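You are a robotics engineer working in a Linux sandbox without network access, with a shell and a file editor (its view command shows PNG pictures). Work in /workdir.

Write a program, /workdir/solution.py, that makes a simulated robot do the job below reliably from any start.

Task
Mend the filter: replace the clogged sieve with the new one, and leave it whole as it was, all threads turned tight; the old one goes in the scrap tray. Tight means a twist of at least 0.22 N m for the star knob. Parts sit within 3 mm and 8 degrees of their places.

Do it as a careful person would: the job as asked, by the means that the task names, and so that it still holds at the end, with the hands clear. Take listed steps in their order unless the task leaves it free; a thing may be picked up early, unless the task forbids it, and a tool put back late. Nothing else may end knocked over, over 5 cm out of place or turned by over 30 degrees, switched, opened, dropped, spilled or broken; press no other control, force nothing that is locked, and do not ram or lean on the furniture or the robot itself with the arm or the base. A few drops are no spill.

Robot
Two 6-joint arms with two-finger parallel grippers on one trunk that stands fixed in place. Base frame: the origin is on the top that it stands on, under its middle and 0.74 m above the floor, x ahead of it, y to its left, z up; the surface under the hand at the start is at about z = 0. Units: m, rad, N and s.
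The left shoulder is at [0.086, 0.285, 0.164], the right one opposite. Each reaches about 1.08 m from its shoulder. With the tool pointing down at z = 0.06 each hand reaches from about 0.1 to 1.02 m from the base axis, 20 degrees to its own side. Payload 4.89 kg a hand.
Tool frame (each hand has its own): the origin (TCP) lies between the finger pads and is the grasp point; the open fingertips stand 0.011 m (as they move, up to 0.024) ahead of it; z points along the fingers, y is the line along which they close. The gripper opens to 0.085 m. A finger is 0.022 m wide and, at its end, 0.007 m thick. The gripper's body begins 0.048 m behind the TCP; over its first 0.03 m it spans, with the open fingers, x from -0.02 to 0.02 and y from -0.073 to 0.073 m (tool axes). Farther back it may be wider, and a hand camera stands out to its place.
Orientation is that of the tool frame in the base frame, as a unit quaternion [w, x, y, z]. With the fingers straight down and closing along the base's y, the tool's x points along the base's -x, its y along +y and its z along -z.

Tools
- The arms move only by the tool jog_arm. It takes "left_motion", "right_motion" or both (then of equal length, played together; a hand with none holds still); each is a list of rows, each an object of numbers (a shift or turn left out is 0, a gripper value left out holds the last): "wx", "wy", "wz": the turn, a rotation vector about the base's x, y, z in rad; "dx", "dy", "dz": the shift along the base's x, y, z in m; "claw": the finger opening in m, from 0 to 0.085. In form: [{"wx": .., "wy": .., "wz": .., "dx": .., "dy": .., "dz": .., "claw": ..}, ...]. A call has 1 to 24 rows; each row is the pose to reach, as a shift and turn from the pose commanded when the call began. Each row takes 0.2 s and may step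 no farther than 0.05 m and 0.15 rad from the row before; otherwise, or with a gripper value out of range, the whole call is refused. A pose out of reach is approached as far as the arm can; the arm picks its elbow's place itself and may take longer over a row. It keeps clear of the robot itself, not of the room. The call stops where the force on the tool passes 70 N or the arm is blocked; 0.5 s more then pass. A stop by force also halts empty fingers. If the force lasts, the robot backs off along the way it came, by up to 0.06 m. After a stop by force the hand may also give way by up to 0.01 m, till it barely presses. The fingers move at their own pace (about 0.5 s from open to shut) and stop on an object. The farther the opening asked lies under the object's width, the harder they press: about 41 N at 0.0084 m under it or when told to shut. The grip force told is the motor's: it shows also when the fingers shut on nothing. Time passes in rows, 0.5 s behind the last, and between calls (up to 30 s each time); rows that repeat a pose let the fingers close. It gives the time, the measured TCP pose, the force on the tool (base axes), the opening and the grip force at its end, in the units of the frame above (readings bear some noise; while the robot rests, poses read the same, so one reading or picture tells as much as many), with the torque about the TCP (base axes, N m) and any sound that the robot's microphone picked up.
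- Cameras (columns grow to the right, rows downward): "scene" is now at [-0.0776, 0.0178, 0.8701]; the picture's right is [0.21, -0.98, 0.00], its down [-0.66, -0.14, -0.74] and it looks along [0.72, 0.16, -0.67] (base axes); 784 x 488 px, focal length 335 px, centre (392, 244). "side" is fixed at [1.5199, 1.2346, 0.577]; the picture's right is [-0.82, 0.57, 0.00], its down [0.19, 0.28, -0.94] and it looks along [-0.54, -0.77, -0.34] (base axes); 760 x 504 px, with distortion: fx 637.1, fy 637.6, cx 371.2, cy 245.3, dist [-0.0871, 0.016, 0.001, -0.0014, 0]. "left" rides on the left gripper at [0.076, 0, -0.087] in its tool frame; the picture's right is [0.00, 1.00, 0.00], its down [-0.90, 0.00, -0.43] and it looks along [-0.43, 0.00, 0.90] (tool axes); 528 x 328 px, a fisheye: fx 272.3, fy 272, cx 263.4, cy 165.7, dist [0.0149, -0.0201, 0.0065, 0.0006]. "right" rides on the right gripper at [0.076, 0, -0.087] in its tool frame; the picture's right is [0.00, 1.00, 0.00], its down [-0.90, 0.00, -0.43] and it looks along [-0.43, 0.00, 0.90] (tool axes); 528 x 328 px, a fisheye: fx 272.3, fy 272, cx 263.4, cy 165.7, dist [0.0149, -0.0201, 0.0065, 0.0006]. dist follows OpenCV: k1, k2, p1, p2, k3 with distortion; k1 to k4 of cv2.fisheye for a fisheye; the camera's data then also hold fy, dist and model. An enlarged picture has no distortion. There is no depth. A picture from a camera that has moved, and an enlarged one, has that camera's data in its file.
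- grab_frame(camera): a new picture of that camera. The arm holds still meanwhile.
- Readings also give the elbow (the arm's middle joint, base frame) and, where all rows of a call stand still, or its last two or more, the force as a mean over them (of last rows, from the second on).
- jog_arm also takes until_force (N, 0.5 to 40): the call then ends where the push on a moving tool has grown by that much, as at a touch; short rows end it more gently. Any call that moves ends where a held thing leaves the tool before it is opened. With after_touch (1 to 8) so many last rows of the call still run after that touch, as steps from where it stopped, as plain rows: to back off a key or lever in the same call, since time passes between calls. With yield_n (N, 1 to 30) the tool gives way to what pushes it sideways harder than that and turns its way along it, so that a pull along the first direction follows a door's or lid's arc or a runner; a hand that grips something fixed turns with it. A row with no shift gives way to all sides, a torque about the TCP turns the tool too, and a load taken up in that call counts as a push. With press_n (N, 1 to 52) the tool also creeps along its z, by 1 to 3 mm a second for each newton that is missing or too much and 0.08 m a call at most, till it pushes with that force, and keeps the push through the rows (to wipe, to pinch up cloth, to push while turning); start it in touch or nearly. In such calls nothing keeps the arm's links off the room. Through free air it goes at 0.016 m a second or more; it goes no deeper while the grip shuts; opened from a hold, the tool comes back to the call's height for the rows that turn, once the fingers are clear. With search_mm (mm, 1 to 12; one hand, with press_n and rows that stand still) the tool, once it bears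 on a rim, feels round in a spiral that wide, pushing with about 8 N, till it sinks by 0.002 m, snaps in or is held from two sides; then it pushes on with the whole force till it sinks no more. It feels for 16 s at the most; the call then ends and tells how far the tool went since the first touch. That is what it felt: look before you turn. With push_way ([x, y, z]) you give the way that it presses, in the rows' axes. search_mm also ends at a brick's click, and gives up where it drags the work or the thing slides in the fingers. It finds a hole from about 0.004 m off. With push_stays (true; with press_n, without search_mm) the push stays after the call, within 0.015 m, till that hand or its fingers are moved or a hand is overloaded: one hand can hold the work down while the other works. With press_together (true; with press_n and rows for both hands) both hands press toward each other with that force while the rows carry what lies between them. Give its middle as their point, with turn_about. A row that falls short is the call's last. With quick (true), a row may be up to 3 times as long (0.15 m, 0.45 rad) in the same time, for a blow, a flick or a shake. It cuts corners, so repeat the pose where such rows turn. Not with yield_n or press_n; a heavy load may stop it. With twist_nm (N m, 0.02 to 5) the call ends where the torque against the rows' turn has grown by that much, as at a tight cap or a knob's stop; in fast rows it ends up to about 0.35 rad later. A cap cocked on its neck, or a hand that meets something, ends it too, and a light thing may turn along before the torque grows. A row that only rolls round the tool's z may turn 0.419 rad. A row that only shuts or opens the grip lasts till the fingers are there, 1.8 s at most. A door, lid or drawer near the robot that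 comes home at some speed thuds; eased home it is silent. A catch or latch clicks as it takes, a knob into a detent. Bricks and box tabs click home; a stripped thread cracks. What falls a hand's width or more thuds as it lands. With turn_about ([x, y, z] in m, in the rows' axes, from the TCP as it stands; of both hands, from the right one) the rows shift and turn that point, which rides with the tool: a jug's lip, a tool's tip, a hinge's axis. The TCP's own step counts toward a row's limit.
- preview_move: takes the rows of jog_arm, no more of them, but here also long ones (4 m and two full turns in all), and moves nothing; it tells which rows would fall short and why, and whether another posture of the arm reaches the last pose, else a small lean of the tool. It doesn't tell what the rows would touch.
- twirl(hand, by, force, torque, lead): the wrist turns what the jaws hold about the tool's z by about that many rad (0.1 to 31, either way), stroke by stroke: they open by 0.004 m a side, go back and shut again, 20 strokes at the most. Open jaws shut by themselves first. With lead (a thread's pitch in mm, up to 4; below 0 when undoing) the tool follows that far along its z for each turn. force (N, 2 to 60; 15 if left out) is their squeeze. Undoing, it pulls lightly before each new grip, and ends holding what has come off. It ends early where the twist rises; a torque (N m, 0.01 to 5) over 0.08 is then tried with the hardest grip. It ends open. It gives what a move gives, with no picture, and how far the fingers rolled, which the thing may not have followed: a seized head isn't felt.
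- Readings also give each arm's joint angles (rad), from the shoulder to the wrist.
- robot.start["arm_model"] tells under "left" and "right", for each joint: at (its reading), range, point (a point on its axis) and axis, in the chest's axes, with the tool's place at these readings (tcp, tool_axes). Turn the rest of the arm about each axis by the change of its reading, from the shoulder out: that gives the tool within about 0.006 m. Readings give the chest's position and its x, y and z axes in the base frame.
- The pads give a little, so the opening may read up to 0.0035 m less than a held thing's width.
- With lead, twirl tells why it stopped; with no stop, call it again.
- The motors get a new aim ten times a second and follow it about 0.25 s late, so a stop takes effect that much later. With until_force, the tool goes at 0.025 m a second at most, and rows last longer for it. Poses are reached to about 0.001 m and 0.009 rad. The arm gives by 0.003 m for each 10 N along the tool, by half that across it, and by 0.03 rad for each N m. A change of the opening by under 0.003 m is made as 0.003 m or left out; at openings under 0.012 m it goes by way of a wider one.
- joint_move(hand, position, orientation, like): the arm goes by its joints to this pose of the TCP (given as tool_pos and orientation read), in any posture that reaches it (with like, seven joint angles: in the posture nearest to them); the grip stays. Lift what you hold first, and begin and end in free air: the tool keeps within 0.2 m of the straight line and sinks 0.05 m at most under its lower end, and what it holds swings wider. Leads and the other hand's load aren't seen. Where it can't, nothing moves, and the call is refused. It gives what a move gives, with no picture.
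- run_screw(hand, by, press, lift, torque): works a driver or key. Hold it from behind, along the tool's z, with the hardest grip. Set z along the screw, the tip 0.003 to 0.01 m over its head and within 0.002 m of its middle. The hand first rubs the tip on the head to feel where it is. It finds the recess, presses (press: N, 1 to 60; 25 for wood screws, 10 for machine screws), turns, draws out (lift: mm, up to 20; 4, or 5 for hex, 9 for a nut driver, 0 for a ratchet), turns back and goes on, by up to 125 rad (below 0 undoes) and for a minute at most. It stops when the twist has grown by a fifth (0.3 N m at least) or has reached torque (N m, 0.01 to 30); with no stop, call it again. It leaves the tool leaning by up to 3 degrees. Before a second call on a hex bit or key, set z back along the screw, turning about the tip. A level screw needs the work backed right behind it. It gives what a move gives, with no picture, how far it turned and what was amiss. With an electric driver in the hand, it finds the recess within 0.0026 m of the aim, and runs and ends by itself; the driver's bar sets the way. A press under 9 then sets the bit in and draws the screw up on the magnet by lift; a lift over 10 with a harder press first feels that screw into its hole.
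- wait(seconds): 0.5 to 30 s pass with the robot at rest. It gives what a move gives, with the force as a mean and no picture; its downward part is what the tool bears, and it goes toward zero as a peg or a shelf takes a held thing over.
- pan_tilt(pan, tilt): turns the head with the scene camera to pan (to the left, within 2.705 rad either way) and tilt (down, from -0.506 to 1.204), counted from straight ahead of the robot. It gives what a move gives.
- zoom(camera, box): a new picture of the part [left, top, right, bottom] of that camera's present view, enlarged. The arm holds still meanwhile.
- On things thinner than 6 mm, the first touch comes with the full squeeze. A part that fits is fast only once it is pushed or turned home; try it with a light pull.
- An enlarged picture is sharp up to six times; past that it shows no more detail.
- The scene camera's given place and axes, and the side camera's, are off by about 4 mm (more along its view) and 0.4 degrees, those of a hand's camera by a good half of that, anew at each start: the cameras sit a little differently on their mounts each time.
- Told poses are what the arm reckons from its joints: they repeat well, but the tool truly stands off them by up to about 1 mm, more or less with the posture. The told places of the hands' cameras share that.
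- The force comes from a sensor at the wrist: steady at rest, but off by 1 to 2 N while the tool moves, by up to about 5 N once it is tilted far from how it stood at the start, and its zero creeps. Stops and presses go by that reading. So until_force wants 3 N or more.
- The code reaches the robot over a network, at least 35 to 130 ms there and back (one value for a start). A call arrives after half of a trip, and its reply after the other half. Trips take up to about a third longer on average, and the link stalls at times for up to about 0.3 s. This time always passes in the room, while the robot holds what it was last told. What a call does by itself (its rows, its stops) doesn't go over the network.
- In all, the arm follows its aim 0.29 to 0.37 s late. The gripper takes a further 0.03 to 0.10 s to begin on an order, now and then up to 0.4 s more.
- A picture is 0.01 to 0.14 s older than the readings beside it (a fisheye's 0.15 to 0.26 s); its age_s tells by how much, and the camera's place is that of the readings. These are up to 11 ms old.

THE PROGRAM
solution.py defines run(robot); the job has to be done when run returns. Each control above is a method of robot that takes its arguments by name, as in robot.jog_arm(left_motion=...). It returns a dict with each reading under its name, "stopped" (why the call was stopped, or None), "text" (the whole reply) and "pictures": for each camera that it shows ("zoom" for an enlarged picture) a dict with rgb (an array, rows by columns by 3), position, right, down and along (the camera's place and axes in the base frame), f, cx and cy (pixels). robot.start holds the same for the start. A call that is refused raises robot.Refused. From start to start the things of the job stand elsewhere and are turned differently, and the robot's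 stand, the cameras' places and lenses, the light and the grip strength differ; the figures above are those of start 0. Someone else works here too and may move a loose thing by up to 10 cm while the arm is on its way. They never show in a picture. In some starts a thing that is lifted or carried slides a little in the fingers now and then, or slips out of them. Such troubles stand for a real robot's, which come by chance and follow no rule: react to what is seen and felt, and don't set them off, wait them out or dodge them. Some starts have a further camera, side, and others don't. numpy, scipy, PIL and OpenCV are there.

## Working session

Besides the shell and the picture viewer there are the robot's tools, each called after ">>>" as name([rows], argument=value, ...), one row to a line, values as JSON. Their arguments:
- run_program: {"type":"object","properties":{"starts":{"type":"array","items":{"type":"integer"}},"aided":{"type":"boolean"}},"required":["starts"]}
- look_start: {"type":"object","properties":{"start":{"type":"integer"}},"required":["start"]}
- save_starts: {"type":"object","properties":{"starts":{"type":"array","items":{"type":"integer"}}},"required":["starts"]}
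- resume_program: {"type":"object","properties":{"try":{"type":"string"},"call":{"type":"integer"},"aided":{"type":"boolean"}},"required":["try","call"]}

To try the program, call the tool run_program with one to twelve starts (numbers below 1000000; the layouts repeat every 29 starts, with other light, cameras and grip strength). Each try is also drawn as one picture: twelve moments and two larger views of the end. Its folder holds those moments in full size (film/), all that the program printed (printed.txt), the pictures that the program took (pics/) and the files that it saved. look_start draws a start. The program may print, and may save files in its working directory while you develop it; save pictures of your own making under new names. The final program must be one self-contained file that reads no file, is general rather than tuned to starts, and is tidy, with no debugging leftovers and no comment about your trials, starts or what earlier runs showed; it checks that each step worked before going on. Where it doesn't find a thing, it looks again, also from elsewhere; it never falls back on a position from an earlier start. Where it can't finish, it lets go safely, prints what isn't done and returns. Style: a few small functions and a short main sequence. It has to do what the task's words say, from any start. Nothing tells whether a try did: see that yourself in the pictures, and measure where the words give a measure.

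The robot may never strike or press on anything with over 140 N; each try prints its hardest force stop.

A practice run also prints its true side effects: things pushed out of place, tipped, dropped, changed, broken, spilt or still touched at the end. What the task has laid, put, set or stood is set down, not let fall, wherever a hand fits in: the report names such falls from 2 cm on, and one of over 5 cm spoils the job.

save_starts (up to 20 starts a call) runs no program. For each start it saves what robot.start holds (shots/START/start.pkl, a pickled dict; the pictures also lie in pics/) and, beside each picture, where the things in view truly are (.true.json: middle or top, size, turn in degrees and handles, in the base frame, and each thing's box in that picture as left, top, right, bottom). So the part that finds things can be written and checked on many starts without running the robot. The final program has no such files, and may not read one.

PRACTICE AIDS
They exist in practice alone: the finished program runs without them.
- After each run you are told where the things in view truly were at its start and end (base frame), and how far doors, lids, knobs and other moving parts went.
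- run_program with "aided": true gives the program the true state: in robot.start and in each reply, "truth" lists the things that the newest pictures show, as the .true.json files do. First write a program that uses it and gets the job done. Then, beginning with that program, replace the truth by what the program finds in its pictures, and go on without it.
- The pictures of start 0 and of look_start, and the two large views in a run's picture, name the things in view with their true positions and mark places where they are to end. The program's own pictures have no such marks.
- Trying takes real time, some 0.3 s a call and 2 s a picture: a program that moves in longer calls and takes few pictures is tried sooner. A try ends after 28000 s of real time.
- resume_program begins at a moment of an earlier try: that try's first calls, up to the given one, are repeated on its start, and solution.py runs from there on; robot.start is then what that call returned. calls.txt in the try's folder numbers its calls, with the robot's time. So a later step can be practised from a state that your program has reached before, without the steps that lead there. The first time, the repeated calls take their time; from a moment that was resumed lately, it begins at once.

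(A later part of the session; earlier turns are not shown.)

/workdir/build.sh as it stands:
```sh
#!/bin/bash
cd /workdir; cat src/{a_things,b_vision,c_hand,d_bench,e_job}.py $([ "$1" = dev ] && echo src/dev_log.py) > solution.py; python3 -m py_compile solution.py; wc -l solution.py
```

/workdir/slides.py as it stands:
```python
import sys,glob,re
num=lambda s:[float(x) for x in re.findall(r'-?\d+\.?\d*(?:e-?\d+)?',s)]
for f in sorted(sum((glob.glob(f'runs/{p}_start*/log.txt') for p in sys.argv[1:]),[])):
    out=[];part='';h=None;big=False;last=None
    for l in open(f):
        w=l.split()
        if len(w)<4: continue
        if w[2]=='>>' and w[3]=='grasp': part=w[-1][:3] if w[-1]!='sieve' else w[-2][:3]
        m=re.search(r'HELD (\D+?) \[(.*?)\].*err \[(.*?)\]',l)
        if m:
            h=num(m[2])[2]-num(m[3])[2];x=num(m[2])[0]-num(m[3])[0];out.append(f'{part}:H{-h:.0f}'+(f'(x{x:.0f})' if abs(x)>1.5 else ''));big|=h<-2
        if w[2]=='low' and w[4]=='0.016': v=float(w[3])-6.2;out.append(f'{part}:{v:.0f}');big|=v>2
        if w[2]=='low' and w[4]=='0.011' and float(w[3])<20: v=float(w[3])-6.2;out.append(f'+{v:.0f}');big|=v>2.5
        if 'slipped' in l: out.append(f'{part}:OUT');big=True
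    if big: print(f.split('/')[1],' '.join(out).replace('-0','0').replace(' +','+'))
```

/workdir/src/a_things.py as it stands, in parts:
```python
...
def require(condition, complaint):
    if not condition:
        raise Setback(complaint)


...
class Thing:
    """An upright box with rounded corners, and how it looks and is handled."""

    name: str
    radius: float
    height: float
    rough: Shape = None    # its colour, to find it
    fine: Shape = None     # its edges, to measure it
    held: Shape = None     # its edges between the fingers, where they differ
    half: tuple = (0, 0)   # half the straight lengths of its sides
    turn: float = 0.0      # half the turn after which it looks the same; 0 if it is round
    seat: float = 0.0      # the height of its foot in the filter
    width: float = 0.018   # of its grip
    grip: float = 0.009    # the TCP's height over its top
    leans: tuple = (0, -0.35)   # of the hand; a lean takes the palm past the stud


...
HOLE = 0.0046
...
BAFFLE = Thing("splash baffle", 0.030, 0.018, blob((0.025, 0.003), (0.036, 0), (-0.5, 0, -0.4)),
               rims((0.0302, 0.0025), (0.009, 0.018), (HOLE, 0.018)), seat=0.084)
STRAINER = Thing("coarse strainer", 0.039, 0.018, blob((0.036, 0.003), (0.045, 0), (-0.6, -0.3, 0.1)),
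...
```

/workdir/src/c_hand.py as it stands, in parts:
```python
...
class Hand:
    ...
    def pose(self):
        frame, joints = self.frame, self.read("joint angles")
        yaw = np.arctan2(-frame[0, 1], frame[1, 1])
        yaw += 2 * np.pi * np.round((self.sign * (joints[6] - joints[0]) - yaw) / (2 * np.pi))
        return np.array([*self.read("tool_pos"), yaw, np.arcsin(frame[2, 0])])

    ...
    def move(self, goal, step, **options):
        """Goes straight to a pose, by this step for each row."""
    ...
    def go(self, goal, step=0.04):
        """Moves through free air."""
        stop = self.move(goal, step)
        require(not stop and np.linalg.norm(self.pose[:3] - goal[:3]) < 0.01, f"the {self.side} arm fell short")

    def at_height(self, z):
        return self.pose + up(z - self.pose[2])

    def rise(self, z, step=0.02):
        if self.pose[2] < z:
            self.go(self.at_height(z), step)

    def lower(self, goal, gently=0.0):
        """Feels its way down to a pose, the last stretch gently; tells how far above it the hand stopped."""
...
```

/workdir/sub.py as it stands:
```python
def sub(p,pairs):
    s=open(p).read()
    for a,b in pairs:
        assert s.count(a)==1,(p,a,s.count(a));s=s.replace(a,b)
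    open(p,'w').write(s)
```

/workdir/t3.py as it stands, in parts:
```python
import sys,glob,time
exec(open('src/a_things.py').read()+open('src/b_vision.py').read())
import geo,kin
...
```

>>> run_program(starts=[101,130,131,132,133,134,135,136,137,138,139,141], aided=true)

```text
start 101: the program ran to its end; ended at 825 s after 275 calls; force stops 0; side effects: none; picture: runs/021_start101/film.png
truly, at the start (base frame, m): new sieve middle [0.839, 0.074, 0.026], turned 112.0 degrees; coarse strainer middle [0.86, 0.21, 0.075], turned 90.0 degrees; splash baffle middle [0.86, 0.21, 0.093], turned 90.0 degrees; filter lid middle [0.86, 0.21, 0.099], turned 90.0 degrees; star knob middle [0.86, 0.21, 0.131], turned 90.0 degrees; scrap tray top [0.872, 0.49, 0.004], turned 115.0 degrees; mask box middle [0.48, -0.29, 0.04], turned 94.0 degrees; leaflet middle [0.516, 0.118, 0.133], turned 92.0 degrees; scrap tray middle [0.872, 0.49, 0.014], turned 115.0 degrees
truly, at the end (base frame, m): new sieve middle [0.858, 0.21, 0.04], turned 111.0 degrees; coarse strainer middle [0.858, 0.209, 0.075], turned 90.0 degrees; splash baffle middle [0.858, 0.21, 0.093], turned 50.0 degrees; filter lid middle [0.858, 0.21, 0.099], turned 69.0 degrees; star knob middle [0.857, 0.21, 0.131], turned -52.0 degrees; clogged sieve middle [0.872, 0.492, 0.03], turned 90.0 degrees; scrap tray top [0.872, 0.49, 0.004], turned 115.0 degrees; mask box middle [0.48, -0.29, 0.04], turned 94.0 degrees; pumice tub middle [0.286, -0.56, 0.05], turned -70.0 degrees
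The new sieve is in, the filter is shut tight and the clogged sieve is in the scrap tray.

start 130: the program ran to its end; ended at 760 s after 259 calls; force stops 0; side effects: none; picture: runs/021_start130/film.png
truly, at the start (base frame, m): new sieve middle [0.839, 0.074, 0.026], turned 112.0 degrees; coarse strainer middle [0.86, 0.21, 0.075], turned 90.0 degrees; splash baffle middle [0.86, 0.21, 0.093], turned 90.0 degrees; filter lid middle [0.86, 0.21, 0.099], turned 90.0 degrees; star knob middle [0.86, 0.21, 0.131], turned 90.0 degrees; scrap tray top [0.872, 0.49, 0.004], turned 115.0 degrees; leaflet middle [0.516, 0.118, 0.133], turned 92.0 degrees; mask box middle [0.48, -0.29, 0.04], turned 94.0 degrees; scrap tray middle [0.872, 0.49, 0.014], turned 115.0 degrees
truly, at the end (base frame, m): new sieve middle [0.859, 0.21, 0.04], turned 112.0 degrees; coarse strainer middle [0.858, 0.21, 0.075], turned 130.0 degrees; splash baffle middle [0.859, 0.21, 0.093], turned 90.0 degrees; filter lid middle [0.858, 0.211, 0.099], turned 90.0 degrees; star knob middle [0.858, 0.21, 0.131], turned 67.0 degrees; clogged sieve middle [0.873, 0.491, 0.03], turned 90.0 degrees; scrap tray top [0.872, 0.49, 0.004], turned 115.0 degrees; mask box middle [0.48, -0.29, 0.04], turned 94.0 degrees; pumice tub middle [0.286, -0.56, 0.05], turned -70.0 degrees
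The new sieve is in, the filter is shut tight and the clogged sieve is in the scrap tray.

start 131: the program ran to its end; ended at 716 s after 253 calls; force stops 0; side effects: none; picture: runs/021_start131/film.png
truly, at the start (base frame, m): new sieve middle [0.843, 0.03, 0.026], turned -95.0 degrees; coarse strainer middle [0.86, 0.26, 0.075], turned 90.0 degrees; splash baffle middle [0.86, 0.26, 0.093], turned 90.0 degrees; filter lid middle [0.86, 0.26, 0.099], turned 90.0 degrees; star knob middle [0.86, 0.26, 0.131], turned 90.0 degrees; scrap tray top [0.971, 0.493, 0.004], turned 85.0 degrees; leaflet middle [0.596, 0.169, 0.133], turned 72.0 degrees; mask box middle [0.48, -0.24, 0.04], turned 94.0 degrees
truly, at the end (base frame, m): new sieve middle [0.859, 0.26, 0.04], turned -94.0 degrees; coarse strainer middle [0.858, 0.26, 0.075], turned 90.0 degrees; splash baffle middle [0.859, 0.26, 0.093], turned 90.0 degrees; filter lid middle [0.859, 0.26, 0.099], turned 90.0 degrees; star knob middle [0.858, 0.26, 0.131], turned 69.0 degrees; clogged sieve middle [0.971, 0.493, 0.03], turned 130.0 degrees; scrap tray top [0.971, 0.493, 0.004], turned 85.0 degrees; pumice tub middle [0.286, -0.51, 0.05], turned -70.0 degrees
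The new sieve is in, the filter is shut tight and the clogged sieve is in the scrap tray.

start 132: the program ran to its end; ended at 740 s after 263 calls; force stops 0; side effects: none; picture: runs/021_start132/film.png
truly, at the start (base frame, m): new sieve middle [0.825, 0.037, 0.026], turned -154.0 degrees; coarse strainer middle [0.86, 0.21, 0.075], turned 90.0 degrees; splash baffle middle [0.86, 0.21, 0.093], turned 90.0 degrees; filter lid middle [0.86, 0.21, 0.099], turned 90.0 degrees; star knob middle [0.86, 0.21, 0.131], turned 90.0 degrees; scrap tray top [0.816, 0.404, 0.004], turned 121.0 degrees; mask box middle [0.48, -0.29, 0.04], turned 94.0 degrees; leaflet middle [0.52, 0.259, 0.133], turned 93.0 degrees; scrap tray middle [0.816, 0.404, 0.014], turned 121.0 degrees
truly, at the end (base frame, m): new sieve middle [0.857, 0.211, 0.04], turned -154.0 degrees; coarse strainer middle [0.858, 0.21, 0.075], turned 89.0 degrees; splash baffle middle [0.858, 0.211, 0.093], turned 90.0 degrees; filter lid middle [0.858, 0.211, 0.099], turned 90.0 degrees; star knob middle [0.857, 0.211, 0.131], turned 69.0 degrees; clogged sieve middle [0.816, 0.404, 0.03], turned 90.0 degrees; scrap tray top [0.816, 0.404, 0.004], turned 121.0 degrees; mask box middle [0.48, -0.29, 0.04], turned 94.0 degrees; pumice tub middle [0.286, -0.56, 0.05], turned -70.0 degrees
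The new sieve is in, the filter is shut tight and the clogged sieve is in the scrap tray.

start 133: the program ran to its end; ended at 828 s after 295 calls; force stops 0; side effects: none; picture: runs/021_start133/film.png
truly, at the start (base frame, m): new sieve middle [1.013, -0.049, 0.026], turned 6.0 degrees; coarse strainer middle [0.86, 0.21, 0.075], turned 90.0 degrees; splash baffle middle [0.86, 0.21, 0.093], turned 90.0 degrees; filter lid middle [0.86, 0.21, 0.099], turned 90.0 degrees; star knob middle [0.86, 0.21, 0.131], turned 90.0 degrees; scrap tray top [0.853, 0.458, 0.004], turned 122.0 degrees; leaflet middle [0.591, 0.3, 0.133], turned 83.0 degrees; mask box middle [0.48, -0.29, 0.04], turned 94.0 degrees
truly, at the end (base frame, m): new sieve middle [0.857, 0.21, 0.04], turned 6.0 degrees; coarse strainer middle [0.858, 0.21, 0.075], turned 90.0 degrees; splash baffle middle [0.857, 0.21, 0.093], turned 92.0 degrees; filter lid middle [0.858, 0.21, 0.099], turned 90.0 degrees; star knob middle [0.858, 0.21, 0.131], turned -72.0 degrees; clogged sieve middle [0.854, 0.46, 0.03], turned 90.0 degrees; scrap tray top [0.853, 0.458, 0.004], turned 122.0 degrees; mask box middle [0.48, -0.29, 0.04], turned 94.0 degrees; pumice tub middle [0.286, -0.56, 0.05], turned -70.0 degrees
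Setback: the fingers missed the splash baffle.
The new sieve is in, the filter is shut tight and the clogged sieve is in the scrap tray.

start 134: the program ran to its end; ended at 754 s after 270 calls; force stops 0; side effects: none; picture: runs/021_start134/film.png
truly, at the start (base frame, m): new sieve middle [0.878, -0.077, 0.026], turned -52.0 degrees; coarse strainer middle [0.86, 0.21, 0.075], turned 90.0 degrees; splash baffle middle [0.86, 0.21, 0.093], turned 90.0 degrees; filter lid middle [0.86, 0.21, 0.099], turned 90.0 degrees; star knob middle [0.86, 0.21, 0.131], turned 90.0 degrees; scrap tray top [0.908, 0.427, 0.004], turned 62.0 degrees; leaflet middle [0.549, 0.192, 0.133], turned 91.0 degrees; mask box middle [0.48, -0.29, 0.04], turned 94.0 degrees; suction filter middle [0.86, 0.21, 0.067], turned 90.0 degrees; scrap tray middle [0.908, 0.427, 0.014], turned 62.0 degrees
truly, at the end (base frame, m): new sieve middle [0.858, 0.211, 0.04], turned -52.0 degrees; coarse strainer middle [0.858, 0.21, 0.075], turned 90.0 degrees; splash baffle middle [0.858, 0.211, 0.093], turned 90.0 degrees; filter lid middle [0.858, 0.211, 0.099], turned 90.0 degrees; star knob middle [0.858, 0.21, 0.131], turned 71.0 degrees; clogged sieve middle [0.909, 0.426, 0.03], turned 130.0 degrees; scrap tray top [0.908, 0.427, 0.004], turned 62.0 degrees; mask box middle [0.48, -0.29, 0.04], turned 94.0 degrees; pumice tub middle [0.286, -0.56, 0.05], turned -70.0 degrees
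The new sieve is in, the filter is shut tight and the clogged sieve is in the scrap tray.

start 135: the program ran to its end; ended at 771 s after 266 calls; force stops 0; side effects: none; picture: runs/021_start135/film.png
truly, at the start (base frame, m): new sieve middle [0.876, -0.102, 0.026], turned -100.0 degrees; coarse strainer middle [0.86, 0.21, 0.075], turned 90.0 degrees; splash baffle middle [0.86, 0.21, 0.093], turned 90.0 degrees; filter lid middle [0.86, 0.21, 0.099], turned 90.0 degrees; star knob middle [0.86, 0.21, 0.131], turned 90.0 degrees; scrap tray top [0.902, 0.51, 0.004], turned 93.0 degrees; leaflet middle [0.605, 0.336, 0.133], turned 91.0 degrees; mask box middle [0.48, -0.29, 0.04], turned 94.0 degrees
truly, at the end (base frame, m): new sieve middle [0.858, 0.211, 0.04], turned -99.0 degrees; coarse strainer middle [0.859, 0.21, 0.075], turned -14.0 degrees; splash baffle middle [0.859, 0.21, 0.093], turned 51.0 degrees; filter lid middle [0.858, 0.21, 0.099], turned 109.0 degrees; star knob middle [0.858, 0.21, 0.131], turned 70.0 degrees; clogged sieve middle [0.904, 0.51, 0.03], turned 70.0 degrees; scrap tray top [0.902, 0.51, 0.004], turned 93.0 degrees; mask box middle [0.48, -0.29, 0.04], turned 94.0 degrees; leaflet middle [0.605, 0.336, 0.133], turned 91.0 degrees; pumice tub middle [0.286, -0.56, 0.05], turned -70.0 degrees
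The new sieve is in, the filter is shut tight and the clogged sieve is in the scrap tray.

start 136: the program ran to its end; ended at 836 s after 273 calls; force stops 0; side effects: none; picture: runs/021_start136/film.png
truly, at the start (base frame, m): new sieve middle [0.919, 0.007, 0.026], turned -54.0 degrees; coarse strainer middle [0.86, 0.21, 0.075], turned 90.0 degrees; splash baffle middle [0.86, 0.21, 0.093], turned 90.0 degrees; filter lid middle [0.86, 0.21, 0.099], turned 90.0 degrees; star knob middle [0.86, 0.21, 0.131], turned 90.0 degrees; scrap tray top [0.938, 0.45, 0.004], turned 100.0 degrees; leaflet middle [0.654, 0.242, 0.133], turned 97.0 degrees; mask box middle [0.48, -0.29, 0.04], turned 94.0 degrees; suction filter middle [0.86, 0.21, 0.067], turned 90.0 degrees
truly, at the end (base frame, m): new sieve middle [0.858, 0.209, 0.04], turned -134.0 degrees; coarse strainer middle [0.857, 0.209, 0.075], turned 112.0 degrees; splash baffle middle [0.858, 0.21, 0.093], turned 89.0 degrees; filter lid middle [0.858, 0.21, 0.099], turned 106.0 degrees; star knob middle [0.858, 0.21, 0.131], turned 92.0 degrees; clogged sieve middle [0.939, 0.449, 0.03], turned 90.0 degrees; scrap tray top [0.938, 0.45, 0.004], turned 100.0 degrees; mask box middle [0.48, -0.29, 0.04], turned 94.0 degrees; pumice tub middle [0.286, -0.56, 0.05], turned -70.0 degrees
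The new sieve is in, the filter is shut tight and the clogged sieve is in the scrap tray.

start 137: the program ran to its end; ended at 856 s after 304 calls; force stops 0; side effects: none; picture: runs/021_start137/film.png
truly, at the start (base frame, m): new sieve middle [1.0, -0.025, 0.026], turned -156.0 degrees; coarse strainer middle [0.86, 0.21, 0.075], turned 90.0 degrees; splash baffle middle [0.86, 0.21, 0.093], turned 90.0 degrees; filter lid middle [0.86, 0.21, 0.099], turned 90.0 degrees; star knob middle [0.86, 0.21, 0.131], turned 90.0 degrees; scrap tray top [0.843, 0.465, 0.004], turned 82.0 degrees; leaflet middle [0.559, 0.34, 0.133], turned 98.0 degrees; mask box middle [0.48, -0.29, 0.04], turned 94.0 degrees
truly, at the end (base frame, m): new sieve middle [0.858, 0.21, 0.04], turned -139.0 degrees; coarse strainer middle [0.858, 0.21, 0.075], turned 90.0 degrees; splash baffle middle [0.858, 0.21, 0.093], turned 89.0 degrees; filter lid middle [0.858, 0.21, 0.099], turned 70.0 degrees; star knob middle [0.858, 0.21, 0.131], turned -29.0 degrees; clogged sieve middle [0.844, 0.465, 0.03], turned 90.0 degrees; scrap tray top [0.843, 0.465, 0.004], turned 82.0 degrees; mask box middle [0.48, -0.29, 0.04], turned 94.0 degrees; pumice tub middle [0.286, -0.56, 0.05], turned -70.0 degrees; leaflet middle [0.559, 0.34, 0.133], turned 98.0 degrees
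Setback: the fingers missed the new sieve.
Setback: the right arm fell short.
Setback: the right arm fell short.
Setback: the right arm fell short.
Setback: the right arm fell short.
The new sieve is in, the filter is shut tight and the clogged sieve is in the scrap tray.

start 138: the program ran to its end; ended at 789 s after 276 calls; force stops 0; side effects: none; picture: runs/021_start138/film.png
truly, at the start (base frame, m): new sieve middle [0.814, 0.029, 0.026], turned -141.0 degrees; coarse strainer middle [0.86, 0.26, 0.075], turned 90.0 degrees; splash baffle middle [0.86, 0.26, 0.093], turned 90.0 degrees; filter lid middle [0.86, 0.26, 0.099], turned 90.0 degrees; star knob middle [0.86, 0.26, 0.131], turned 90.0 degrees; scrap tray top [0.855, 0.485, 0.004], turned 122.0 degrees; leaflet middle [0.627, 0.299, 0.133], turned 97.0 degrees; mask box middle [0.48, -0.24, 0.04], turned 94.0 degrees
truly, at the end (base frame, m): new sieve middle [0.858, 0.26, 0.04], turned -140.0 degrees; coarse strainer middle [0.858, 0.259, 0.075], turned 154.0 degrees; splash baffle middle [0.858, 0.26, 0.093], turned -107.0 degrees; filter lid middle [0.858, 0.26, 0.099], turned 50.0 degrees; star knob middle [0.858, 0.26, 0.131], turned -148.0 degrees; clogged sieve middle [0.856, 0.485, 0.03], turned 70.0 degrees; scrap tray top [0.855, 0.485, 0.004], turned 122.0 degrees; pumice tub middle [0.286, -0.51, 0.05], turned -70.0 degrees
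The new sieve is in, the filter is shut tight and the clogged sieve is in the scrap tray.

start 139: the program ran to its end; ended at 813 s after 269 calls; force stops 0; side effects: none; picture: runs/021_start139/film.png
truly, at the start (base frame, m): new sieve middle [0.857, -0.007, 0.026], turned 8.0 degrees; coarse strainer middle [0.86, 0.21, 0.075], turned 90.0 degrees; splash baffle middle [0.86, 0.21, 0.093], turned 90.0 degrees; filter lid middle [0.86, 0.21, 0.099], turned 90.0 degrees; star knob middle [0.86, 0.21, 0.131], turned 90.0 degrees; scrap tray top [0.83, 0.44, 0.004], turned 71.0 degrees; leaflet middle [0.581, 0.124, 0.133], turned 88.0 degrees; scrap tray middle [0.83, 0.44, 0.014], turned 71.0 degrees; mask box middle [0.48, -0.29, 0.04], turned 94.0 degrees
truly, at the end (base frame, m): new sieve middle [0.858, 0.21, 0.04], turned 8.0 degrees; coarse strainer middle [0.858, 0.21, 0.075], turned 70.0 degrees; splash baffle middle [0.858, 0.21, 0.093], turned -130.0 degrees; filter lid middle [0.858, 0.21, 0.099], turned 90.0 degrees; star knob middle [0.858, 0.21, 0.131], turned -113.0 degrees; clogged sieve middle [0.831, 0.44, 0.03], turned 90.0 degrees; scrap tray top [0.83, 0.44, 0.004], turned 71.0 degrees; mask box middle [0.48, -0.29, 0.04], turned 94.0 degrees; pumice tub middle [0.286, -0.56, 0.05], turned -70.0 degrees
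The new sieve is in, the filter is shut tight and the clogged sieve is in the scrap tray.

start 141: the program ran to its end; ended at 828 s after 278 calls; force stops 0; side effects: none; picture: runs/021_start141/film.png
truly, at the start (base frame, m): new sieve middle [0.904, -0.006, 0.026], turned 53.0 degrees; coarse strainer middle [0.86, 0.21, 0.075], turned 90.0 degrees; splash baffle middle [0.86, 0.21, 0.093], turned 90.0 degrees; filter lid middle [0.86, 0.21, 0.099], turned 90.0 degrees; star knob middle [0.86, 0.21, 0.131], turned 90.0 degrees; scrap tray top [0.873, 0.496, 0.004], turned 93.0 degrees; leaflet middle [0.627, 0.27, 0.133], turned 73.0 degrees; scrap tray middle [0.873, 0.496, 0.014], turned 93.0 degrees; mask box middle [0.48, -0.29, 0.04], turned 94.0 degrees; suction filter middle [0.86, 0.21, 0.067], turned 90.0 degrees
truly, at the end (base frame, m): new sieve middle [0.858, 0.21, 0.04], turned 73.0 degrees; coarse strainer middle [0.858, 0.21, 0.075], turned 53.0 degrees; splash baffle middle [0.858, 0.21, 0.093], turned 131.0 degrees; filter lid middle [0.858, 0.21, 0.099], turned 91.0 degrees; star knob middle [0.858, 0.21, 0.131], turned 71.0 degrees; clogged sieve middle [0.874, 0.497, 0.03], turned 90.0 degrees; scrap tray top [0.873, 0.496, 0.004], turned 93.0 degrees; mask box middle [0.48, -0.29, 0.04], turned 94.0 degrees; pumice tub middle [0.286, -0.56, 0.05], turned -70.0 degrees
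The new sieve is in, the filter is shut tight and the clogged sieve is in the scrap tray.
```

```bash
cd /workdir; grep -B4 "SETBACK the right" runs/021_start137/log.txt | grep -v ">> " | cut -c1-330 | head -14; awk '/missed the new/{f=1} f' runs/021_start137/log.txt | grep -E "LOC|>> (scan|pick|park)|SETB" | head -16 | cut -c1-140; python3 slides.py 021; python3 stats.py 021 | grep -E "^\('(low|search|held)|leafl" | cut -c1-170; grep -h leant runs/021*/log.txt | head -3 | cut -c1-250; grep -c OK m3.txt; grep FAIL m3.txt | cut -c1-130; wc -l m3.txt
```

```text
32 58 SETBACK the fingers missed the new sieve
33 59 jog r 1 [ 0.9929 -0.0271  0.0612] [ 0.354 -0.501  0.003] [0.1, 0.4, 0.8] 0.0 0.0121  
34 63 jog r 17 [ 0.9913 -0.0275  0.1808] [ 0.354 -0.501  0.003] [0.3, 0.3, 0.4] 0.02 0.0121  {'right hand out of reach, approached as far as the arm can': 'row 13 (row 13: joint 3 at its end (1 is at the shoulder); short by 0.009 m and 0.0 rad)'}
34 63 SETBACK the right arm fell short
35 64 jog r 5 [ 0.9903 -0.0275  0.1903] [ 0.359 -0.506 -0.006] [-0.3, 0.2, 0.4] -0.02 0.0121  {'right hand out of reach, approached as far as the arm can': 'row 2 (row 2: joint 3 at its end (1 is at the shoulder); short by 0.01 m and 0.0 rad)'}
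35 64 SETBACK the right arm fell short
36 65 jog r 4 [ 0.9887 -0.0287  0.1996] [ 0.352 -0.51   0.004] [0.2, 0.4, 0.4] -0.01 0.0121  {'right hand out of reach, approached as far as the arm can': 'row 2 (row 2: joint 3 at its end (1 is at the shoulder); short by 0.01 m and 0.0 rad)'}
36 65 SETBACK the right arm fell short
37 66 jog r 4 [ 0.9873 -0.0292  0.2086] [ 0.355 -0.514  0.   ] [0.1, 0.3, 0.5] -0.02 0.0121  {'right hand out of reach, approached as far as the arm can': 'row 2 (row 2: joint 3 at its end (1 is at the shoulder); short by 0.007 m and 0.0 rad)'}
37 66 SETBACK the right arm fell short
32 58 SETBACK the fingers missed the new sieve
34 63 SETBACK the right arm fell short
35 64 SETBACK the right arm fell short
36 65 SETBACK the right arm fell short
37 66 SETBACK the right arm fell short
40 73 >> pick new sieve
43 78 LOC new sieve None [0.04, 0.09, 0.09, 0.33, 0.24, 0.24]  true (array([0.921, 0.017, 0.   ]), 0)
43 78 >> scan
56 100 LOC new sieve [0.9171 0.0164 0.0021 0.     0.    ] [0.79, 0.83, 0.84] moved 4 err [-3.9 -0.6  2.1] tilt 0
61 107 >> park
70 126 LOC star knob [0.8599 0.2097 0.1193 0.5235 0.    ] [0.99, 0.85, 0.85] moved 3 err [-0.1 -0.3 -1.2] tilt 0
79 201 LOC star knob [0.8591 0.2098 0.1223 0.5235 0.    ] [0.99, 0.85, 0.85] moved 1 err [ 0.1 -0.2 -0.2] tilt 0
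88 276 LOC star knob [0.8591 0.2097 0.1242 0.5283 0.    ] [0.99, 0.82, 0.85] moved 0 err [ 0.1 -0.3 -1.3] tilt 0
97 352 LOC star knob [0.859  0.2098 0.1272 0.5235 0.    ] [0.99, 0.74, 0.86] moved 0 err [ 0.  -0.2 -0.3] tilt 0
103 379 >> park
113 397 LOC filter lid [0.8587 0.2095 0.0784 0.5235 0.    ] [0.97, 0.68, 0.68] moved 0 err [-0.3 -0.5  0.4] tilt 0
021_start130 kno:0 lid:0 baf:3 str:0 clo:-1 new:H0+0 str:H1+0 baf:H3+-1 lid:H0+-1 kno:H0+-1
021_start131 kno:1 lid:0 baf:2 str:0 clo:0 new:H0+2 str:H0+1 baf:H2+1 lid:H1+2 kno:H0+1
021_start132 kno:2 lid:1 baf:3 str:0 clo:1 new:H0+0 str:H0+0 baf:H3+-1 lid:H1+0 kno:H0+-1
021_start133 new:0 kno:0 lid:1 baf:3 str:0 clo:0 new:H0+0 str:H1+1 baf:H3+-2 lid:H0+1 kno:H1+-1
021_start134 kno:2 lid:1 baf:3 str:0 clo:0 new:H1+0 str:H1+0 baf:H3+-1 lid:H1+0 kno:H1+-2
021_start135 new:1 kno:1 lid:1 baf:3 str:1 clo:-1 new:H0+0 str:H0+0 baf:H3+0 lid:H0+0 kno:H0+-1
021_start136 new:-1 kno:3 lid:0 baf:2 str:1 clo:-1 new:H0+1 str:H0+1 baf:H3+0 lid:H6+0 kno:H0+0
021_start137 new:0 kno:-1 lid:1 baf:3 str:0 clo:0 new:H0+-1 str:H1+0 baf:H3+0 lid:H1+0 kno:H0+-1
021_start138 kno:4 lid:4 baf:3 str:1 clo:0 new:H0+1 str:H2+0 baf:H3+1 lid:H1+-1 kno:0 kno:H0+-1
021_start139 kno:1 lid:1 baf:3 str:1 clo:0 new:H0+0 str:H1+-1 baf:H3+-1 lid:H2+-2 kno:H1+-2
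021_start141 new:0 kno:0 lid:1 baf:3 str:0 clo:0 new:H0+1 str:H0+0 baf:H2+0 lid:H1+0 kno:H0+0
leaflet 12 min [0.5] max [0.63] mean [0.58]
('held', 'coarse strainer') 12 min [-1.2  -0.7  -0.7   0.69 -0.9  -0.8   0.  ] max [1.2  0.6  2.3  0.75 1.1  0.6  2.6 ] mean [-0.15 -0.07  0.87  0.72  0.16 -0.03  1.3 ]
('held', 'filter lid') 12 min [-1.   -0.9  -5.6   0.54 -1.1  -1.3  -0.2 ] max [2.   0.8  2.5  0.67 1.7  1.1  3.4 ] mean [ 0.18 -0.02 -0.19  0.64  0.34 -0.01  1.13]
('held', 'new sieve') 12 min [-0.5  -0.7  -0.3   0.72  0.2  -0.6   0.  ] max [1.   0.7  2.6  0.77 1.2  0.7  2.4 ] mean [ 0.18 -0.08  1.21  0.75  0.68  0.02  1.25]
('held', 'splash baffle') 12 min [-1.   -0.9  -3.5   0.66 -0.8  -1.   -0.4 ] max [ 0.7   0.4  -0.2   0.74  1.2   0.7   2.  ] mean [ 0.07 -0.08 -1.93  0.71 -0.01  0.03  0.
('held', 'star knob') 12 min [-1.   -0.7  -1.4   0.71 -1.9  -1.5  -0.7 ] max [-0.    0.8   1.8   0.79  0.5   1.3   1.7 ] mean [-0.4  -0.15  0.2   0.76 -0.46 -0.1   0.5 ]
('low', '0.011', 'coarse strainer') 16 min [5.4] max [51.2] mean [15.45]
('low', '0.011', 'filter lid') 14 min [4.7] max [35.8] mean [10.36]
('low', '0.011', 'new sieve') 13 min [5.5] max [38.5] mean [9.02]
('low', '0.011', 'splash baffle') 13 min [4.6] max [32.3] mean [7.91]
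('low', '0.011', 'star knob') 12 min [4.5] max [6.8] mean [5.43]
('low', '0.012', 'coarse strainer') 12 min [-0.6] max [7.1] mean [1.47]
('low', '0.012', 'filter lid') 12 min [-0.3] max [0.5] mean [0.05]
('low', '0.012', 'new sieve') 12 min [-0.7] max [7.2] mean [0.75]
('low', '0.012', 'splash baffle') 12 min [-0.2] max [6.6] mean [1.04]
('low', '0.012', 'star knob') 12 min [-0.2] max [6.6] mean [3.32]
('low', '0.016', '') 66 min [4.9] max [10.7] mean [7.09]
('search', 'coarse strainer') 7 min [ -1.2  -1.3 -45.2] max [1.2 0.6 0. ] mean [ -0.3   -0.21 -12.93]
('search', 'filter lid') 2 min [-0.8  0.1 -8.3] max [-0.3  0.4 -8.1] mean [-0.55  0.25 -8.2 ]
('search', 'new sieve') 2 min [-0.3  0.  -0.1] max [0.  1.1 0. ] mean [-0.15  0.55 -0.05]
('search', 'splash baffle') 3 min [ -1.   -0.2 -48.2] max [-0.4  0.7  0. ] mean [ -0.63   0.3  -32.03]
('search', 'star knob') 7 min [-1.8 -0.9 -5.8] max [0.  1.1 0. ] mean [-0.64 -0.01 -2.96]
164
174 m3.txt
```

```bash
cd /workdir && python3 - <<'E'
from sub import sub
sub('src/a_things.py',[("(0.009, 0.018), (HOLE, 0.018)), seat=0.084)","(0.009, 0.018), (HOLE, 0.018)), seat=0.084, grip=0.011)"),
("""    rough: Shape = None    # its colour, to find it
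    fine: Shape = None     # its edges, to measure it
    held: Shape = None     # its edges between the fingers, where they differ
    half: tuple = (0, 0)   # half the straight lengths of its sides
    turn: float = 0.0      # half the turn after which it looks the same; 0 if it is round
    seat: float = 0.0      # the height of its foot in the filter
    width: float = 0.018   # of its grip
    grip: float = 0.009    # the TCP's height over its top
    leans: tuple = (0, -0.35)   # of the hand; a lean takes the palm past the stud
""","""    rough: Shape = None         # its colour, to find it
    fine: Shape = None          # its edges, to measure it
    held: Shape = None          # its edges between the fingers, where they differ
    half: tuple = (0, 0)        # half the straight lengths of its sides
    turn: float = 0.0           # half the turn after which it looks the same; 0 if it is round
    seat: float = 0.0           # the height of its foot in the filter
    width: float = 0.018        # of its grip
    grip: float = 0.009         # the TCP's height over its top
    leans: tuple = (0, -0.35)   # of the hand; a lean takes the palm past the stud
""")])
sub('src/c_hand.py',[("""    def rise(self, z, step=0.02):
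        if self.pose[2] < z:
            self.go(self.at_height(z), step)
""","""    def rise(self, z, step=0.02):
        \"\"\"Goes straight up to a height, or as far as the arm reaches.\"\"\"
        if self.pose[2] < z:
            require(not self.move(self.at_height(z), step), f"the {self.side} hand was held down")
""")])
E
./build.sh dev; grep -v OK m3.txt | cut -c1-100 | tail -6
```

```text
814 solution.py
85 27 new sieve [ 0.86 -0.05] 0.032 0.042 REC 'Setback: there is no room to take the new sieve.\nThe
96 9 new sieve [ 0.9  -0.06] 0.034 0.186 REC 'Setback: there is no room to take the new sieve.\nThe 
128 12 new sieve [0.95 0.  ] 0.018 0.062 REC 'Setback: there is no room to take the new sieve.\nThe 
138 22 coarse strainer [1.02 0.56] -0.007 0.077 REC 'Setback: there is no room to take the coarse st
152 7 new sieve [ 0.99 -0.02] 0.034 0.038 REC 'Setback: there is no room to take the new sieve.\nThe
153 8 new sieve [0.97 0.05] 0.041 0.068 REC 'Setback: there is no room to take the new sieve.\nThe n
```

>>> run_program(starts=[137,142,143,144,200,311,422,533,644,755,866,977], aided=true)

```text
start 137: the program ran to its end; ended at 818 s after 283 calls; force stops 0; side effects: none; picture: runs/022_start137/film.png
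truly, at the start (base frame, m): new sieve middle [1.0, -0.025, 0.026], turned -156.0 degrees; coarse strainer middle [0.86, 0.21, 0.075], turned 90.0 degrees; splash baffle middle [0.86, 0.21, 0.093], turned 90.0 degrees; filter lid middle [0.86, 0.21, 0.099], turned 90.0 degrees; star knob middle [0.86, 0.21, 0.131], turned 90.0 degrees; scrap tray top [0.843, 0.465, 0.004], turned 82.0 degrees; leaflet middle [0.559, 0.34, 0.133], turned 98.0 degrees; mask box middle [0.48, -0.29, 0.04], turned 94.0 degrees
truly, at the end (base frame, m): new sieve middle [0.858, 0.209, 0.04], turned -157.0 degrees; coarse strainer middle [0.858, 0.21, 0.075], turned -70.0 degrees; splash baffle middle [0.858, 0.21, 0.093], turned 91.0 degrees; filter lid middle [0.858, 0.209, 0.099], turned 110.0 degrees; star knob middle [0.858, 0.21, 0.131], turned 110.0 degrees; clogged sieve middle [0.844, 0.465, 0.03], turned 70.0 degrees; scrap tray top [0.843, 0.465, 0.004], turned 82.0 degrees; mask box middle [0.48, -0.29, 0.04], turned 94.0 degrees; pumice tub middle [0.286, -0.56, 0.05], turned -70.0 degrees; leaflet middle [0.559, 0.34, 0.133], turned 98.0 degrees
The new sieve is in, the filter is shut tight and the clogged sieve is in the scrap tray.

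start 142: the program ran to its end; ended at 800 s after 272 calls; force stops 0; side effects: none; picture: runs/022_start142/film.png
truly, at the start (base frame, m): new sieve middle [0.983, 0.053, 0.026], turned -80.0 degrees; coarse strainer middle [0.86, 0.21, 0.075], turned 90.0 degrees; splash baffle middle [0.86, 0.21, 0.093], turned 90.0 degrees; filter lid middle [0.86, 0.21, 0.099], turned 90.0 degrees; star knob middle [0.86, 0.21, 0.131], turned 90.0 degrees; scrap tray top [0.923, 0.434, 0.004], turned 83.0 degrees; mask box middle [0.48, -0.29, 0.04], turned 94.0 degrees; leaflet middle [0.61, 0.202, 0.133], turned 110.0 degrees
truly, at the end (base frame, m): new sieve middle [0.858, 0.21, 0.04], turned -59.0 degrees; coarse strainer middle [0.858, 0.211, 0.075], turned 67.0 degrees; splash baffle middle [0.859, 0.21, 0.093], turned 107.0 degrees; filter lid middle [0.858, 0.21, 0.099], turned 111.0 degrees; star knob middle [0.858, 0.21, 0.131], turned -48.0 degrees; clogged sieve middle [0.925, 0.433, 0.03], turned 90.0 degrees; scrap tray top [0.923, 0.434, 0.004], turned 83.0 degrees; mask box middle [0.48, -0.29, 0.04], turned 94.0 degrees; pumice tub middle [0.286, -0.56, 0.05], turned -70.0 degrees
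The new sieve is in, the filter is shut tight and the clogged sieve is in the scrap tray.

start 143: the program ran to its end; ended at 785 s after 264 calls; force stops 0; side effects: none; picture: runs/022_start143/film.png
truly, at the start (base frame, m): new sieve middle [0.817, -0.013, 0.026], turned 122.0 degrees; coarse strainer middle [0.86, 0.21, 0.075], turned 90.0 degrees; splash baffle middle [0.86, 0.21, 0.093], turned 90.0 degrees; filter lid middle [0.86, 0.21, 0.099], turned 90.0 degrees; star knob middle [0.86, 0.21, 0.131], turned 90.0 degrees; scrap tray top [0.905, 0.428, 0.004], turned 89.0 degrees; leaflet middle [0.607, 0.078, 0.133], turned 83.0 degrees; mask box middle [0.48, -0.29, 0.04], turned 94.0 degrees
truly, at the end (base frame, m): new sieve middle [0.858, 0.211, 0.04], turned 122.0 degrees; coarse strainer middle [0.858, 0.211, 0.075], turned 130.0 degrees; splash baffle middle [0.858, 0.211, 0.093], turned 150.0 degrees; filter lid middle [0.858, 0.211, 0.099], turned 149.0 degrees; star knob middle [0.857, 0.211, 0.131], turned 50.0 degrees; clogged sieve middle [0.906, 0.429, 0.03], turned 110.0 degrees; scrap tray top [0.905, 0.428, 0.004], turned 89.0 degrees; mask box middle [0.48, -0.29, 0.04], turned 94.0 degrees; pumice tub middle [0.286, -0.56, 0.05], turned -70.0 degrees
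The new sieve is in, the filter is shut tight and the clogged sieve is in the scrap tray.

start 144: the program ran to its end; ended at 772 s after 260 calls; force stops 0; side effects: none; picture: runs/022_start144/film.png
truly, at the start (base frame, m): new sieve middle [0.854, 0.025, 0.026], turned 118.0 degrees; coarse strainer middle [0.86, 0.21, 0.075], turned 90.0 degrees; splash baffle middle [0.86, 0.21, 0.093], turned 90.0 degrees; filter lid middle [0.86, 0.21, 0.099], turned 90.0 degrees; star knob middle [0.86, 0.21, 0.131], turned 90.0 degrees; scrap tray top [0.959, 0.402, 0.004], turned 49.0 degrees; leaflet middle [0.55, 0.196, 0.133], turned 104.0 degrees; mask box middle [0.48, -0.29, 0.04], turned 94.0 degrees
truly, at the end (base frame, m): new sieve middle [0.857, 0.21, 0.04], turned 117.0 degrees; coarse strainer middle [0.858, 0.21, 0.075], turned 89.0 degrees; splash baffle middle [0.858, 0.21, 0.093], turned 69.0 degrees; filter lid middle [0.858, 0.21, 0.099], turned 108.0 degrees; star knob middle [0.858, 0.211, 0.131], turned -52.0 degrees; clogged sieve middle [0.96, 0.402, 0.03], turned 130.0 degrees; scrap tray top [0.959, 0.402, 0.004], turned 49.0 degrees; mask box middle [0.48, -0.29, 0.04], turned 94.0 degrees; pumice tub middle [0.286, -0.56, 0.05], turned -70.0 degrees
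The new sieve is in, the filter is shut tight and the clogged sieve is in the scrap tray.

start 200: the program ran to its end; ended at 814 s after 271 calls; force stops 0; side effects: none; picture: runs/022_start200/film.png
truly, at the start (base frame, m): new sieve middle [0.983, 0.053, 0.026], turned -80.0 degrees; coarse strainer middle [0.86, 0.21, 0.075], turned 90.0 degrees; splash baffle middle [0.86, 0.21, 0.093], turned 90.0 degrees; filter lid middle [0.86, 0.21, 0.099], turned 90.0 degrees; star knob middle [0.86, 0.21, 0.131], turned 90.0 degrees; scrap tray top [0.923, 0.434, 0.004], turned 83.0 degrees; leaflet middle [0.61, 0.202, 0.133], turned 110.0 degrees; mask box middle [0.48, -0.29, 0.04], turned 94.0 degrees
truly, at the end (base frame, m): new sieve middle [0.858, 0.21, 0.04], turned -78.0 degrees; coarse strainer middle [0.858, 0.211, 0.075], turned 98.0 degrees; splash baffle middle [0.859, 0.21, 0.093], turned 90.0 degrees; filter lid middle [0.859, 0.21, 0.099], turned 68.0 degrees; star knob middle [0.858, 0.21, 0.131], turned -48.0 degrees; clogged sieve middle [0.925, 0.432, 0.03], turned 90.0 degrees; scrap tray top [0.923, 0.434, 0.004], turned 83.0 degrees; mask box middle [0.48, -0.29, 0.04], turned 94.0 degrees; pumice tub middle [0.286, -0.56, 0.05], turned -70.0 degrees
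The new sieve is in, the filter is shut tight and the clogged sieve is in the scrap tray.

start 311: the program ran to its end; ended at 820 s after 288 calls; force stops 0; side effects: none; picture: runs/022_start311/film.png
truly, at the start (base frame, m): new sieve middle [1.0, -0.025, 0.026], turned -156.0 degrees; coarse strainer middle [0.86, 0.21, 0.075], turned 90.0 degrees; splash baffle middle [0.86, 0.21, 0.093], turned 90.0 degrees; filter lid middle [0.86, 0.21, 0.099], turned 90.0 degrees; star knob middle [0.86, 0.21, 0.131], turned 90.0 degrees; scrap tray top [0.843, 0.465, 0.004], turned 82.0 degrees; leaflet middle [0.559, 0.34, 0.133], turned 98.0 degrees; mask box middle [0.48, -0.29, 0.04], turned 94.0 degrees; scrap tray middle [0.843, 0.465, 0.014], turned 82.0 degrees; suction filter middle [0.86, 0.21, 0.067], turned 90.0 degrees
truly, at the end (base frame, m): new sieve middle [0.858, 0.211, 0.04], turned -136.0 degrees; coarse strainer middle [0.858, 0.211, 0.075], turned 70.0 degrees; splash baffle middle [0.858, 0.211, 0.093], turned -171.0 degrees; filter lid middle [0.858, 0.211, 0.099], turned 70.0 degrees; star knob middle [0.857, 0.211, 0.131], turned -29.0 degrees; clogged sieve middle [0.844, 0.465, 0.03], turned 90.0 degrees; scrap tray top [0.843, 0.465, 0.004], turned 82.0 degrees; mask box middle [0.48, -0.29, 0.04], turned 94.0 degrees; pumice tub middle [0.286, -0.56, 0.05], turned -70.0 degrees; leaflet middle [0.559, 0.34, 0.133], turned 98.0 degrees
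Setback: the hand met something above the splash baffle.
The new sieve is in, the filter is shut tight and the clogged sieve is in the scrap tray.

start 422: the program ran to its end; ended at 795 s after 278 calls; force stops 0; side effects: none; picture: runs/022_start422/film.png
truly, at the start (base frame, m): new sieve middle [0.825, 0.037, 0.026], turned -154.0 degrees; coarse strainer middle [0.86, 0.21, 0.075], turned 90.0 degrees; splash baffle middle [0.86, 0.21, 0.093], turned 90.0 degrees; filter lid middle [0.86, 0.21, 0.099], turned 90.0 degrees; star knob middle [0.86, 0.21, 0.131], turned 90.0 degrees; scrap tray top [0.816, 0.404, 0.004], turned 121.0 degrees; leaflet middle [0.52, 0.259, 0.133], turned 93.0 degrees; mask box middle [0.48, -0.29, 0.04], turned 94.0 degrees
truly, at the end (base frame, m): new sieve middle [0.854, 0.209, 0.04], turned -156.0 degrees; coarse strainer middle [0.853, 0.21, 0.075], turned 88.0 degrees; splash baffle middle [0.853, 0.209, 0.093], turned 90.0 degrees; filter lid middle [0.853, 0.209, 0.099], turned 89.0 degrees; star knob middle [0.853, 0.209, 0.131], turned -76.0 degrees; clogged sieve middle [0.816, 0.405, 0.03], turned 90.0 degrees; scrap tray top [0.816, 0.404, 0.004], turned 121.0 degrees; mask box middle [0.48, -0.29, 0.04], turned 94.0 degrees; pumice tub middle [0.286, -0.56, 0.05], turned -70.0 degrees
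Setback: the fingers missed the new sieve.
The new sieve is in, the filter is shut tight and the clogged sieve is in the scrap tray.

start 533: the program ran to its end; ended at 768 s after 281 calls; force stops 0; side effects: none; picture: runs/022_start533/film.png
truly, at the start (base frame, m): new sieve middle [1.002, 0.025, 0.026], turned -32.0 degrees; coarse strainer middle [0.86, 0.21, 0.075], turned 90.0 degrees; splash baffle middle [0.86, 0.21, 0.093], turned 90.0 degrees; filter lid middle [0.86, 0.21, 0.099], turned 90.0 degrees; star knob middle [0.86, 0.21, 0.131], turned 90.0 degrees; scrap tray top [0.866, 0.44, 0.004], turned 64.0 degrees; leaflet middle [0.541, 0.144, 0.133], turned 86.0 degrees; mask box middle [0.48, -0.29, 0.04], turned 94.0 degrees; scrap tray middle [0.866, 0.44, 0.014], turned 64.0 degrees
truly, at the end (base frame, m): new sieve middle [0.859, 0.21, 0.04], turned -12.0 degrees; coarse strainer middle [0.858, 0.209, 0.075], turned 93.0 degrees; splash baffle middle [0.859, 0.21, 0.093], turned 87.0 degrees; filter lid middle [0.859, 0.21, 0.099], turned 70.0 degrees; star knob middle [0.858, 0.21, 0.131], turned 72.0 degrees; clogged sieve middle [0.866, 0.44, 0.03], turned 90.0 degrees; scrap tray top [0.866, 0.44, 0.004], turned 64.0 degrees; mask box middle [0.48, -0.29, 0.04], turned 94.0 degrees; pumice tub middle [0.286, -0.56, 0.05], turned -70.0 degrees
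The new sieve is in, the filter is shut tight and the clogged sieve is in the scrap tray.

start 644: the program ran to its end; ended at 751 s after 262 calls; force stops 0; side effects: none; picture: runs/022_start644/film.png
truly, at the start (base frame, m): new sieve middle [0.766, 0.056, 0.026], turned -74.0 degrees; coarse strainer middle [0.86, 0.21, 0.075], turned 90.0 degrees; splash baffle middle [0.86, 0.21, 0.093], turned 90.0 degrees; filter lid middle [0.86, 0.21, 0.099], turned 90.0 degrees; star knob middle [0.86, 0.21, 0.131], turned 90.0 degrees; scrap tray top [0.823, 0.418, 0.004], turned 100.0 degrees; leaflet middle [0.583, 0.17, 0.133], turned 94.0 degrees; mask box middle [0.48, -0.29, 0.04], turned 94.0 degrees
truly, at the end (base frame, m): new sieve middle [0.858, 0.211, 0.04], turned -74.0 degrees; coarse strainer middle [0.858, 0.211, 0.075], turned 70.0 degrees; splash baffle middle [0.858, 0.211, 0.093], turned -109.0 degrees; filter lid middle [0.858, 0.211, 0.099], turned 70.0 degrees; star knob middle [0.858, 0.211, 0.131], turned 52.0 degrees; clogged sieve middle [0.823, 0.418, 0.03], turned 90.0 degrees; scrap tray top [0.823, 0.418, 0.004], turned 100.0 degrees; mask box middle [0.48, -0.29, 0.04], turned 94.0 degrees; pumice tub middle [0.286, -0.56, 0.05], turned -70.0 degrees
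The new sieve is in, the filter is shut tight and the clogged sieve is in the scrap tray.

start 755: the program ran to its end; ended at 826 s after 289 calls; force stops 0; side effects: none; picture: runs/022_start755/film.png
truly, at the start (base frame, m): new sieve middle [1.003, 0.014, 0.026], turned 44.0 degrees; coarse strainer middle [0.86, 0.21, 0.075], turned 90.0 degrees; splash baffle middle [0.86, 0.21, 0.093], turned 90.0 degrees; filter lid middle [0.86, 0.21, 0.099], turned 90.0 degrees; star knob middle [0.86, 0.21, 0.131], turned 90.0 degrees; scrap tray top [0.946, 0.416, 0.004], turned 71.0 degrees; leaflet middle [0.564, 0.295, 0.133], turned 74.0 degrees; mask box middle [0.48, -0.29, 0.04], turned 94.0 degrees
truly, at the end (base frame, m): new sieve middle [0.856, 0.21, 0.04], turned 63.0 degrees; coarse strainer middle [0.856, 0.211, 0.075], turned 67.0 degrees; splash baffle middle [0.856, 0.21, 0.093], turned 64.0 degrees; filter lid middle [0.856, 0.21, 0.099], turned 48.0 degrees; star knob middle [0.856, 0.211, 0.131], turned 105.0 degrees; clogged sieve middle [0.945, 0.417, 0.03], turned 150.0 degrees; scrap tray top [0.946, 0.416, 0.004], turned 71.0 degrees; mask box middle [0.48, -0.29, 0.04], turned 94.0 degrees; pumice tub middle [0.286, -0.56, 0.05], turned -70.0 degrees
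Setback: the fingers missed the splash baffle.
The new sieve is in, the filter is shut tight and the clogged sieve is in the scrap tray.

start 866: the program ran to its end; ended at 816 s after 278 calls; force stops 0; side effects: none; picture: runs/022_start866/film.png
truly, at the start (base frame, m): new sieve middle [0.904, -0.006, 0.026], turned 53.0 degrees; coarse strainer middle [0.86, 0.21, 0.075], turned 90.0 degrees; splash baffle middle [0.86, 0.21, 0.093], turned 90.0 degrees; filter lid middle [0.86, 0.21, 0.099], turned 90.0 degrees; star knob middle [0.86, 0.21, 0.131], turned 90.0 degrees; scrap tray top [0.873, 0.496, 0.004], turned 93.0 degrees; leaflet middle [0.627, 0.27, 0.133], turned 73.0 degrees; mask box middle [0.48, -0.29, 0.04], turned 94.0 degrees
truly, at the end (base frame, m): new sieve middle [0.857, 0.21, 0.04], turned 74.0 degrees; coarse strainer middle [0.858, 0.21, 0.075], turned 133.0 degrees; splash baffle middle [0.858, 0.21, 0.093], turned 91.0 degrees; filter lid middle [0.858, 0.21, 0.099], turned 108.0 degrees; star knob middle [0.857, 0.21, 0.131], turned 70.0 degrees; clogged sieve middle [0.874, 0.497, 0.03], turned 110.0 degrees; scrap tray top [0.873, 0.496, 0.004], turned 93.0 degrees; mask box middle [0.48, -0.29, 0.04], turned 94.0 degrees; pumice tub middle [0.286, -0.56, 0.05], turned -70.0 degrees
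The new sieve is in, the filter is shut tight and the clogged sieve is in the scrap tray.

start 977: the program ran to its end; ended at 888 s after 306 calls; force stops 0; side effects: none; picture: runs/022_start977/film.png
truly, at the start (base frame, m): new sieve middle [0.919, 0.007, 0.026], turned -54.0 degrees; coarse strainer middle [0.86, 0.21, 0.075], turned 90.0 degrees; splash baffle middle [0.86, 0.21, 0.093], turned 90.0 degrees; filter lid middle [0.86, 0.21, 0.099], turned 90.0 degrees; star knob middle [0.86, 0.21, 0.131], turned 90.0 degrees; scrap tray top [0.938, 0.45, 0.004], turned 100.0 degrees; mask box middle [0.48, -0.29, 0.04], turned 94.0 degrees; leaflet middle [0.654, 0.242, 0.133], turned 97.0 degrees
truly, at the end (base frame, m): new sieve middle [0.858, 0.21, 0.04], turned 172.0 degrees; coarse strainer middle [0.858, 0.21, 0.075], turned 169.0 degrees; splash baffle middle [0.858, 0.21, 0.093], turned 110.0 degrees; filter lid middle [0.857, 0.21, 0.099], turned 110.0 degrees; star knob middle [0.857, 0.21, 0.131], turned 176.0 degrees; clogged sieve middle [0.938, 0.451, 0.03], turned 90.0 degrees; scrap tray top [0.938, 0.45, 0.004], turned 100.0 degrees; mask box middle [0.48, -0.29, 0.04], turned 94.0 degrees; pumice tub middle [0.286, -0.56, 0.05], turned -70.0 degrees
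Setback: the part slipped out of the fingers.
Setback: the part slipped out of the fingers.
The new sieve is in, the filter is shut tight and the clogged sieve is in the scrap tray.
```

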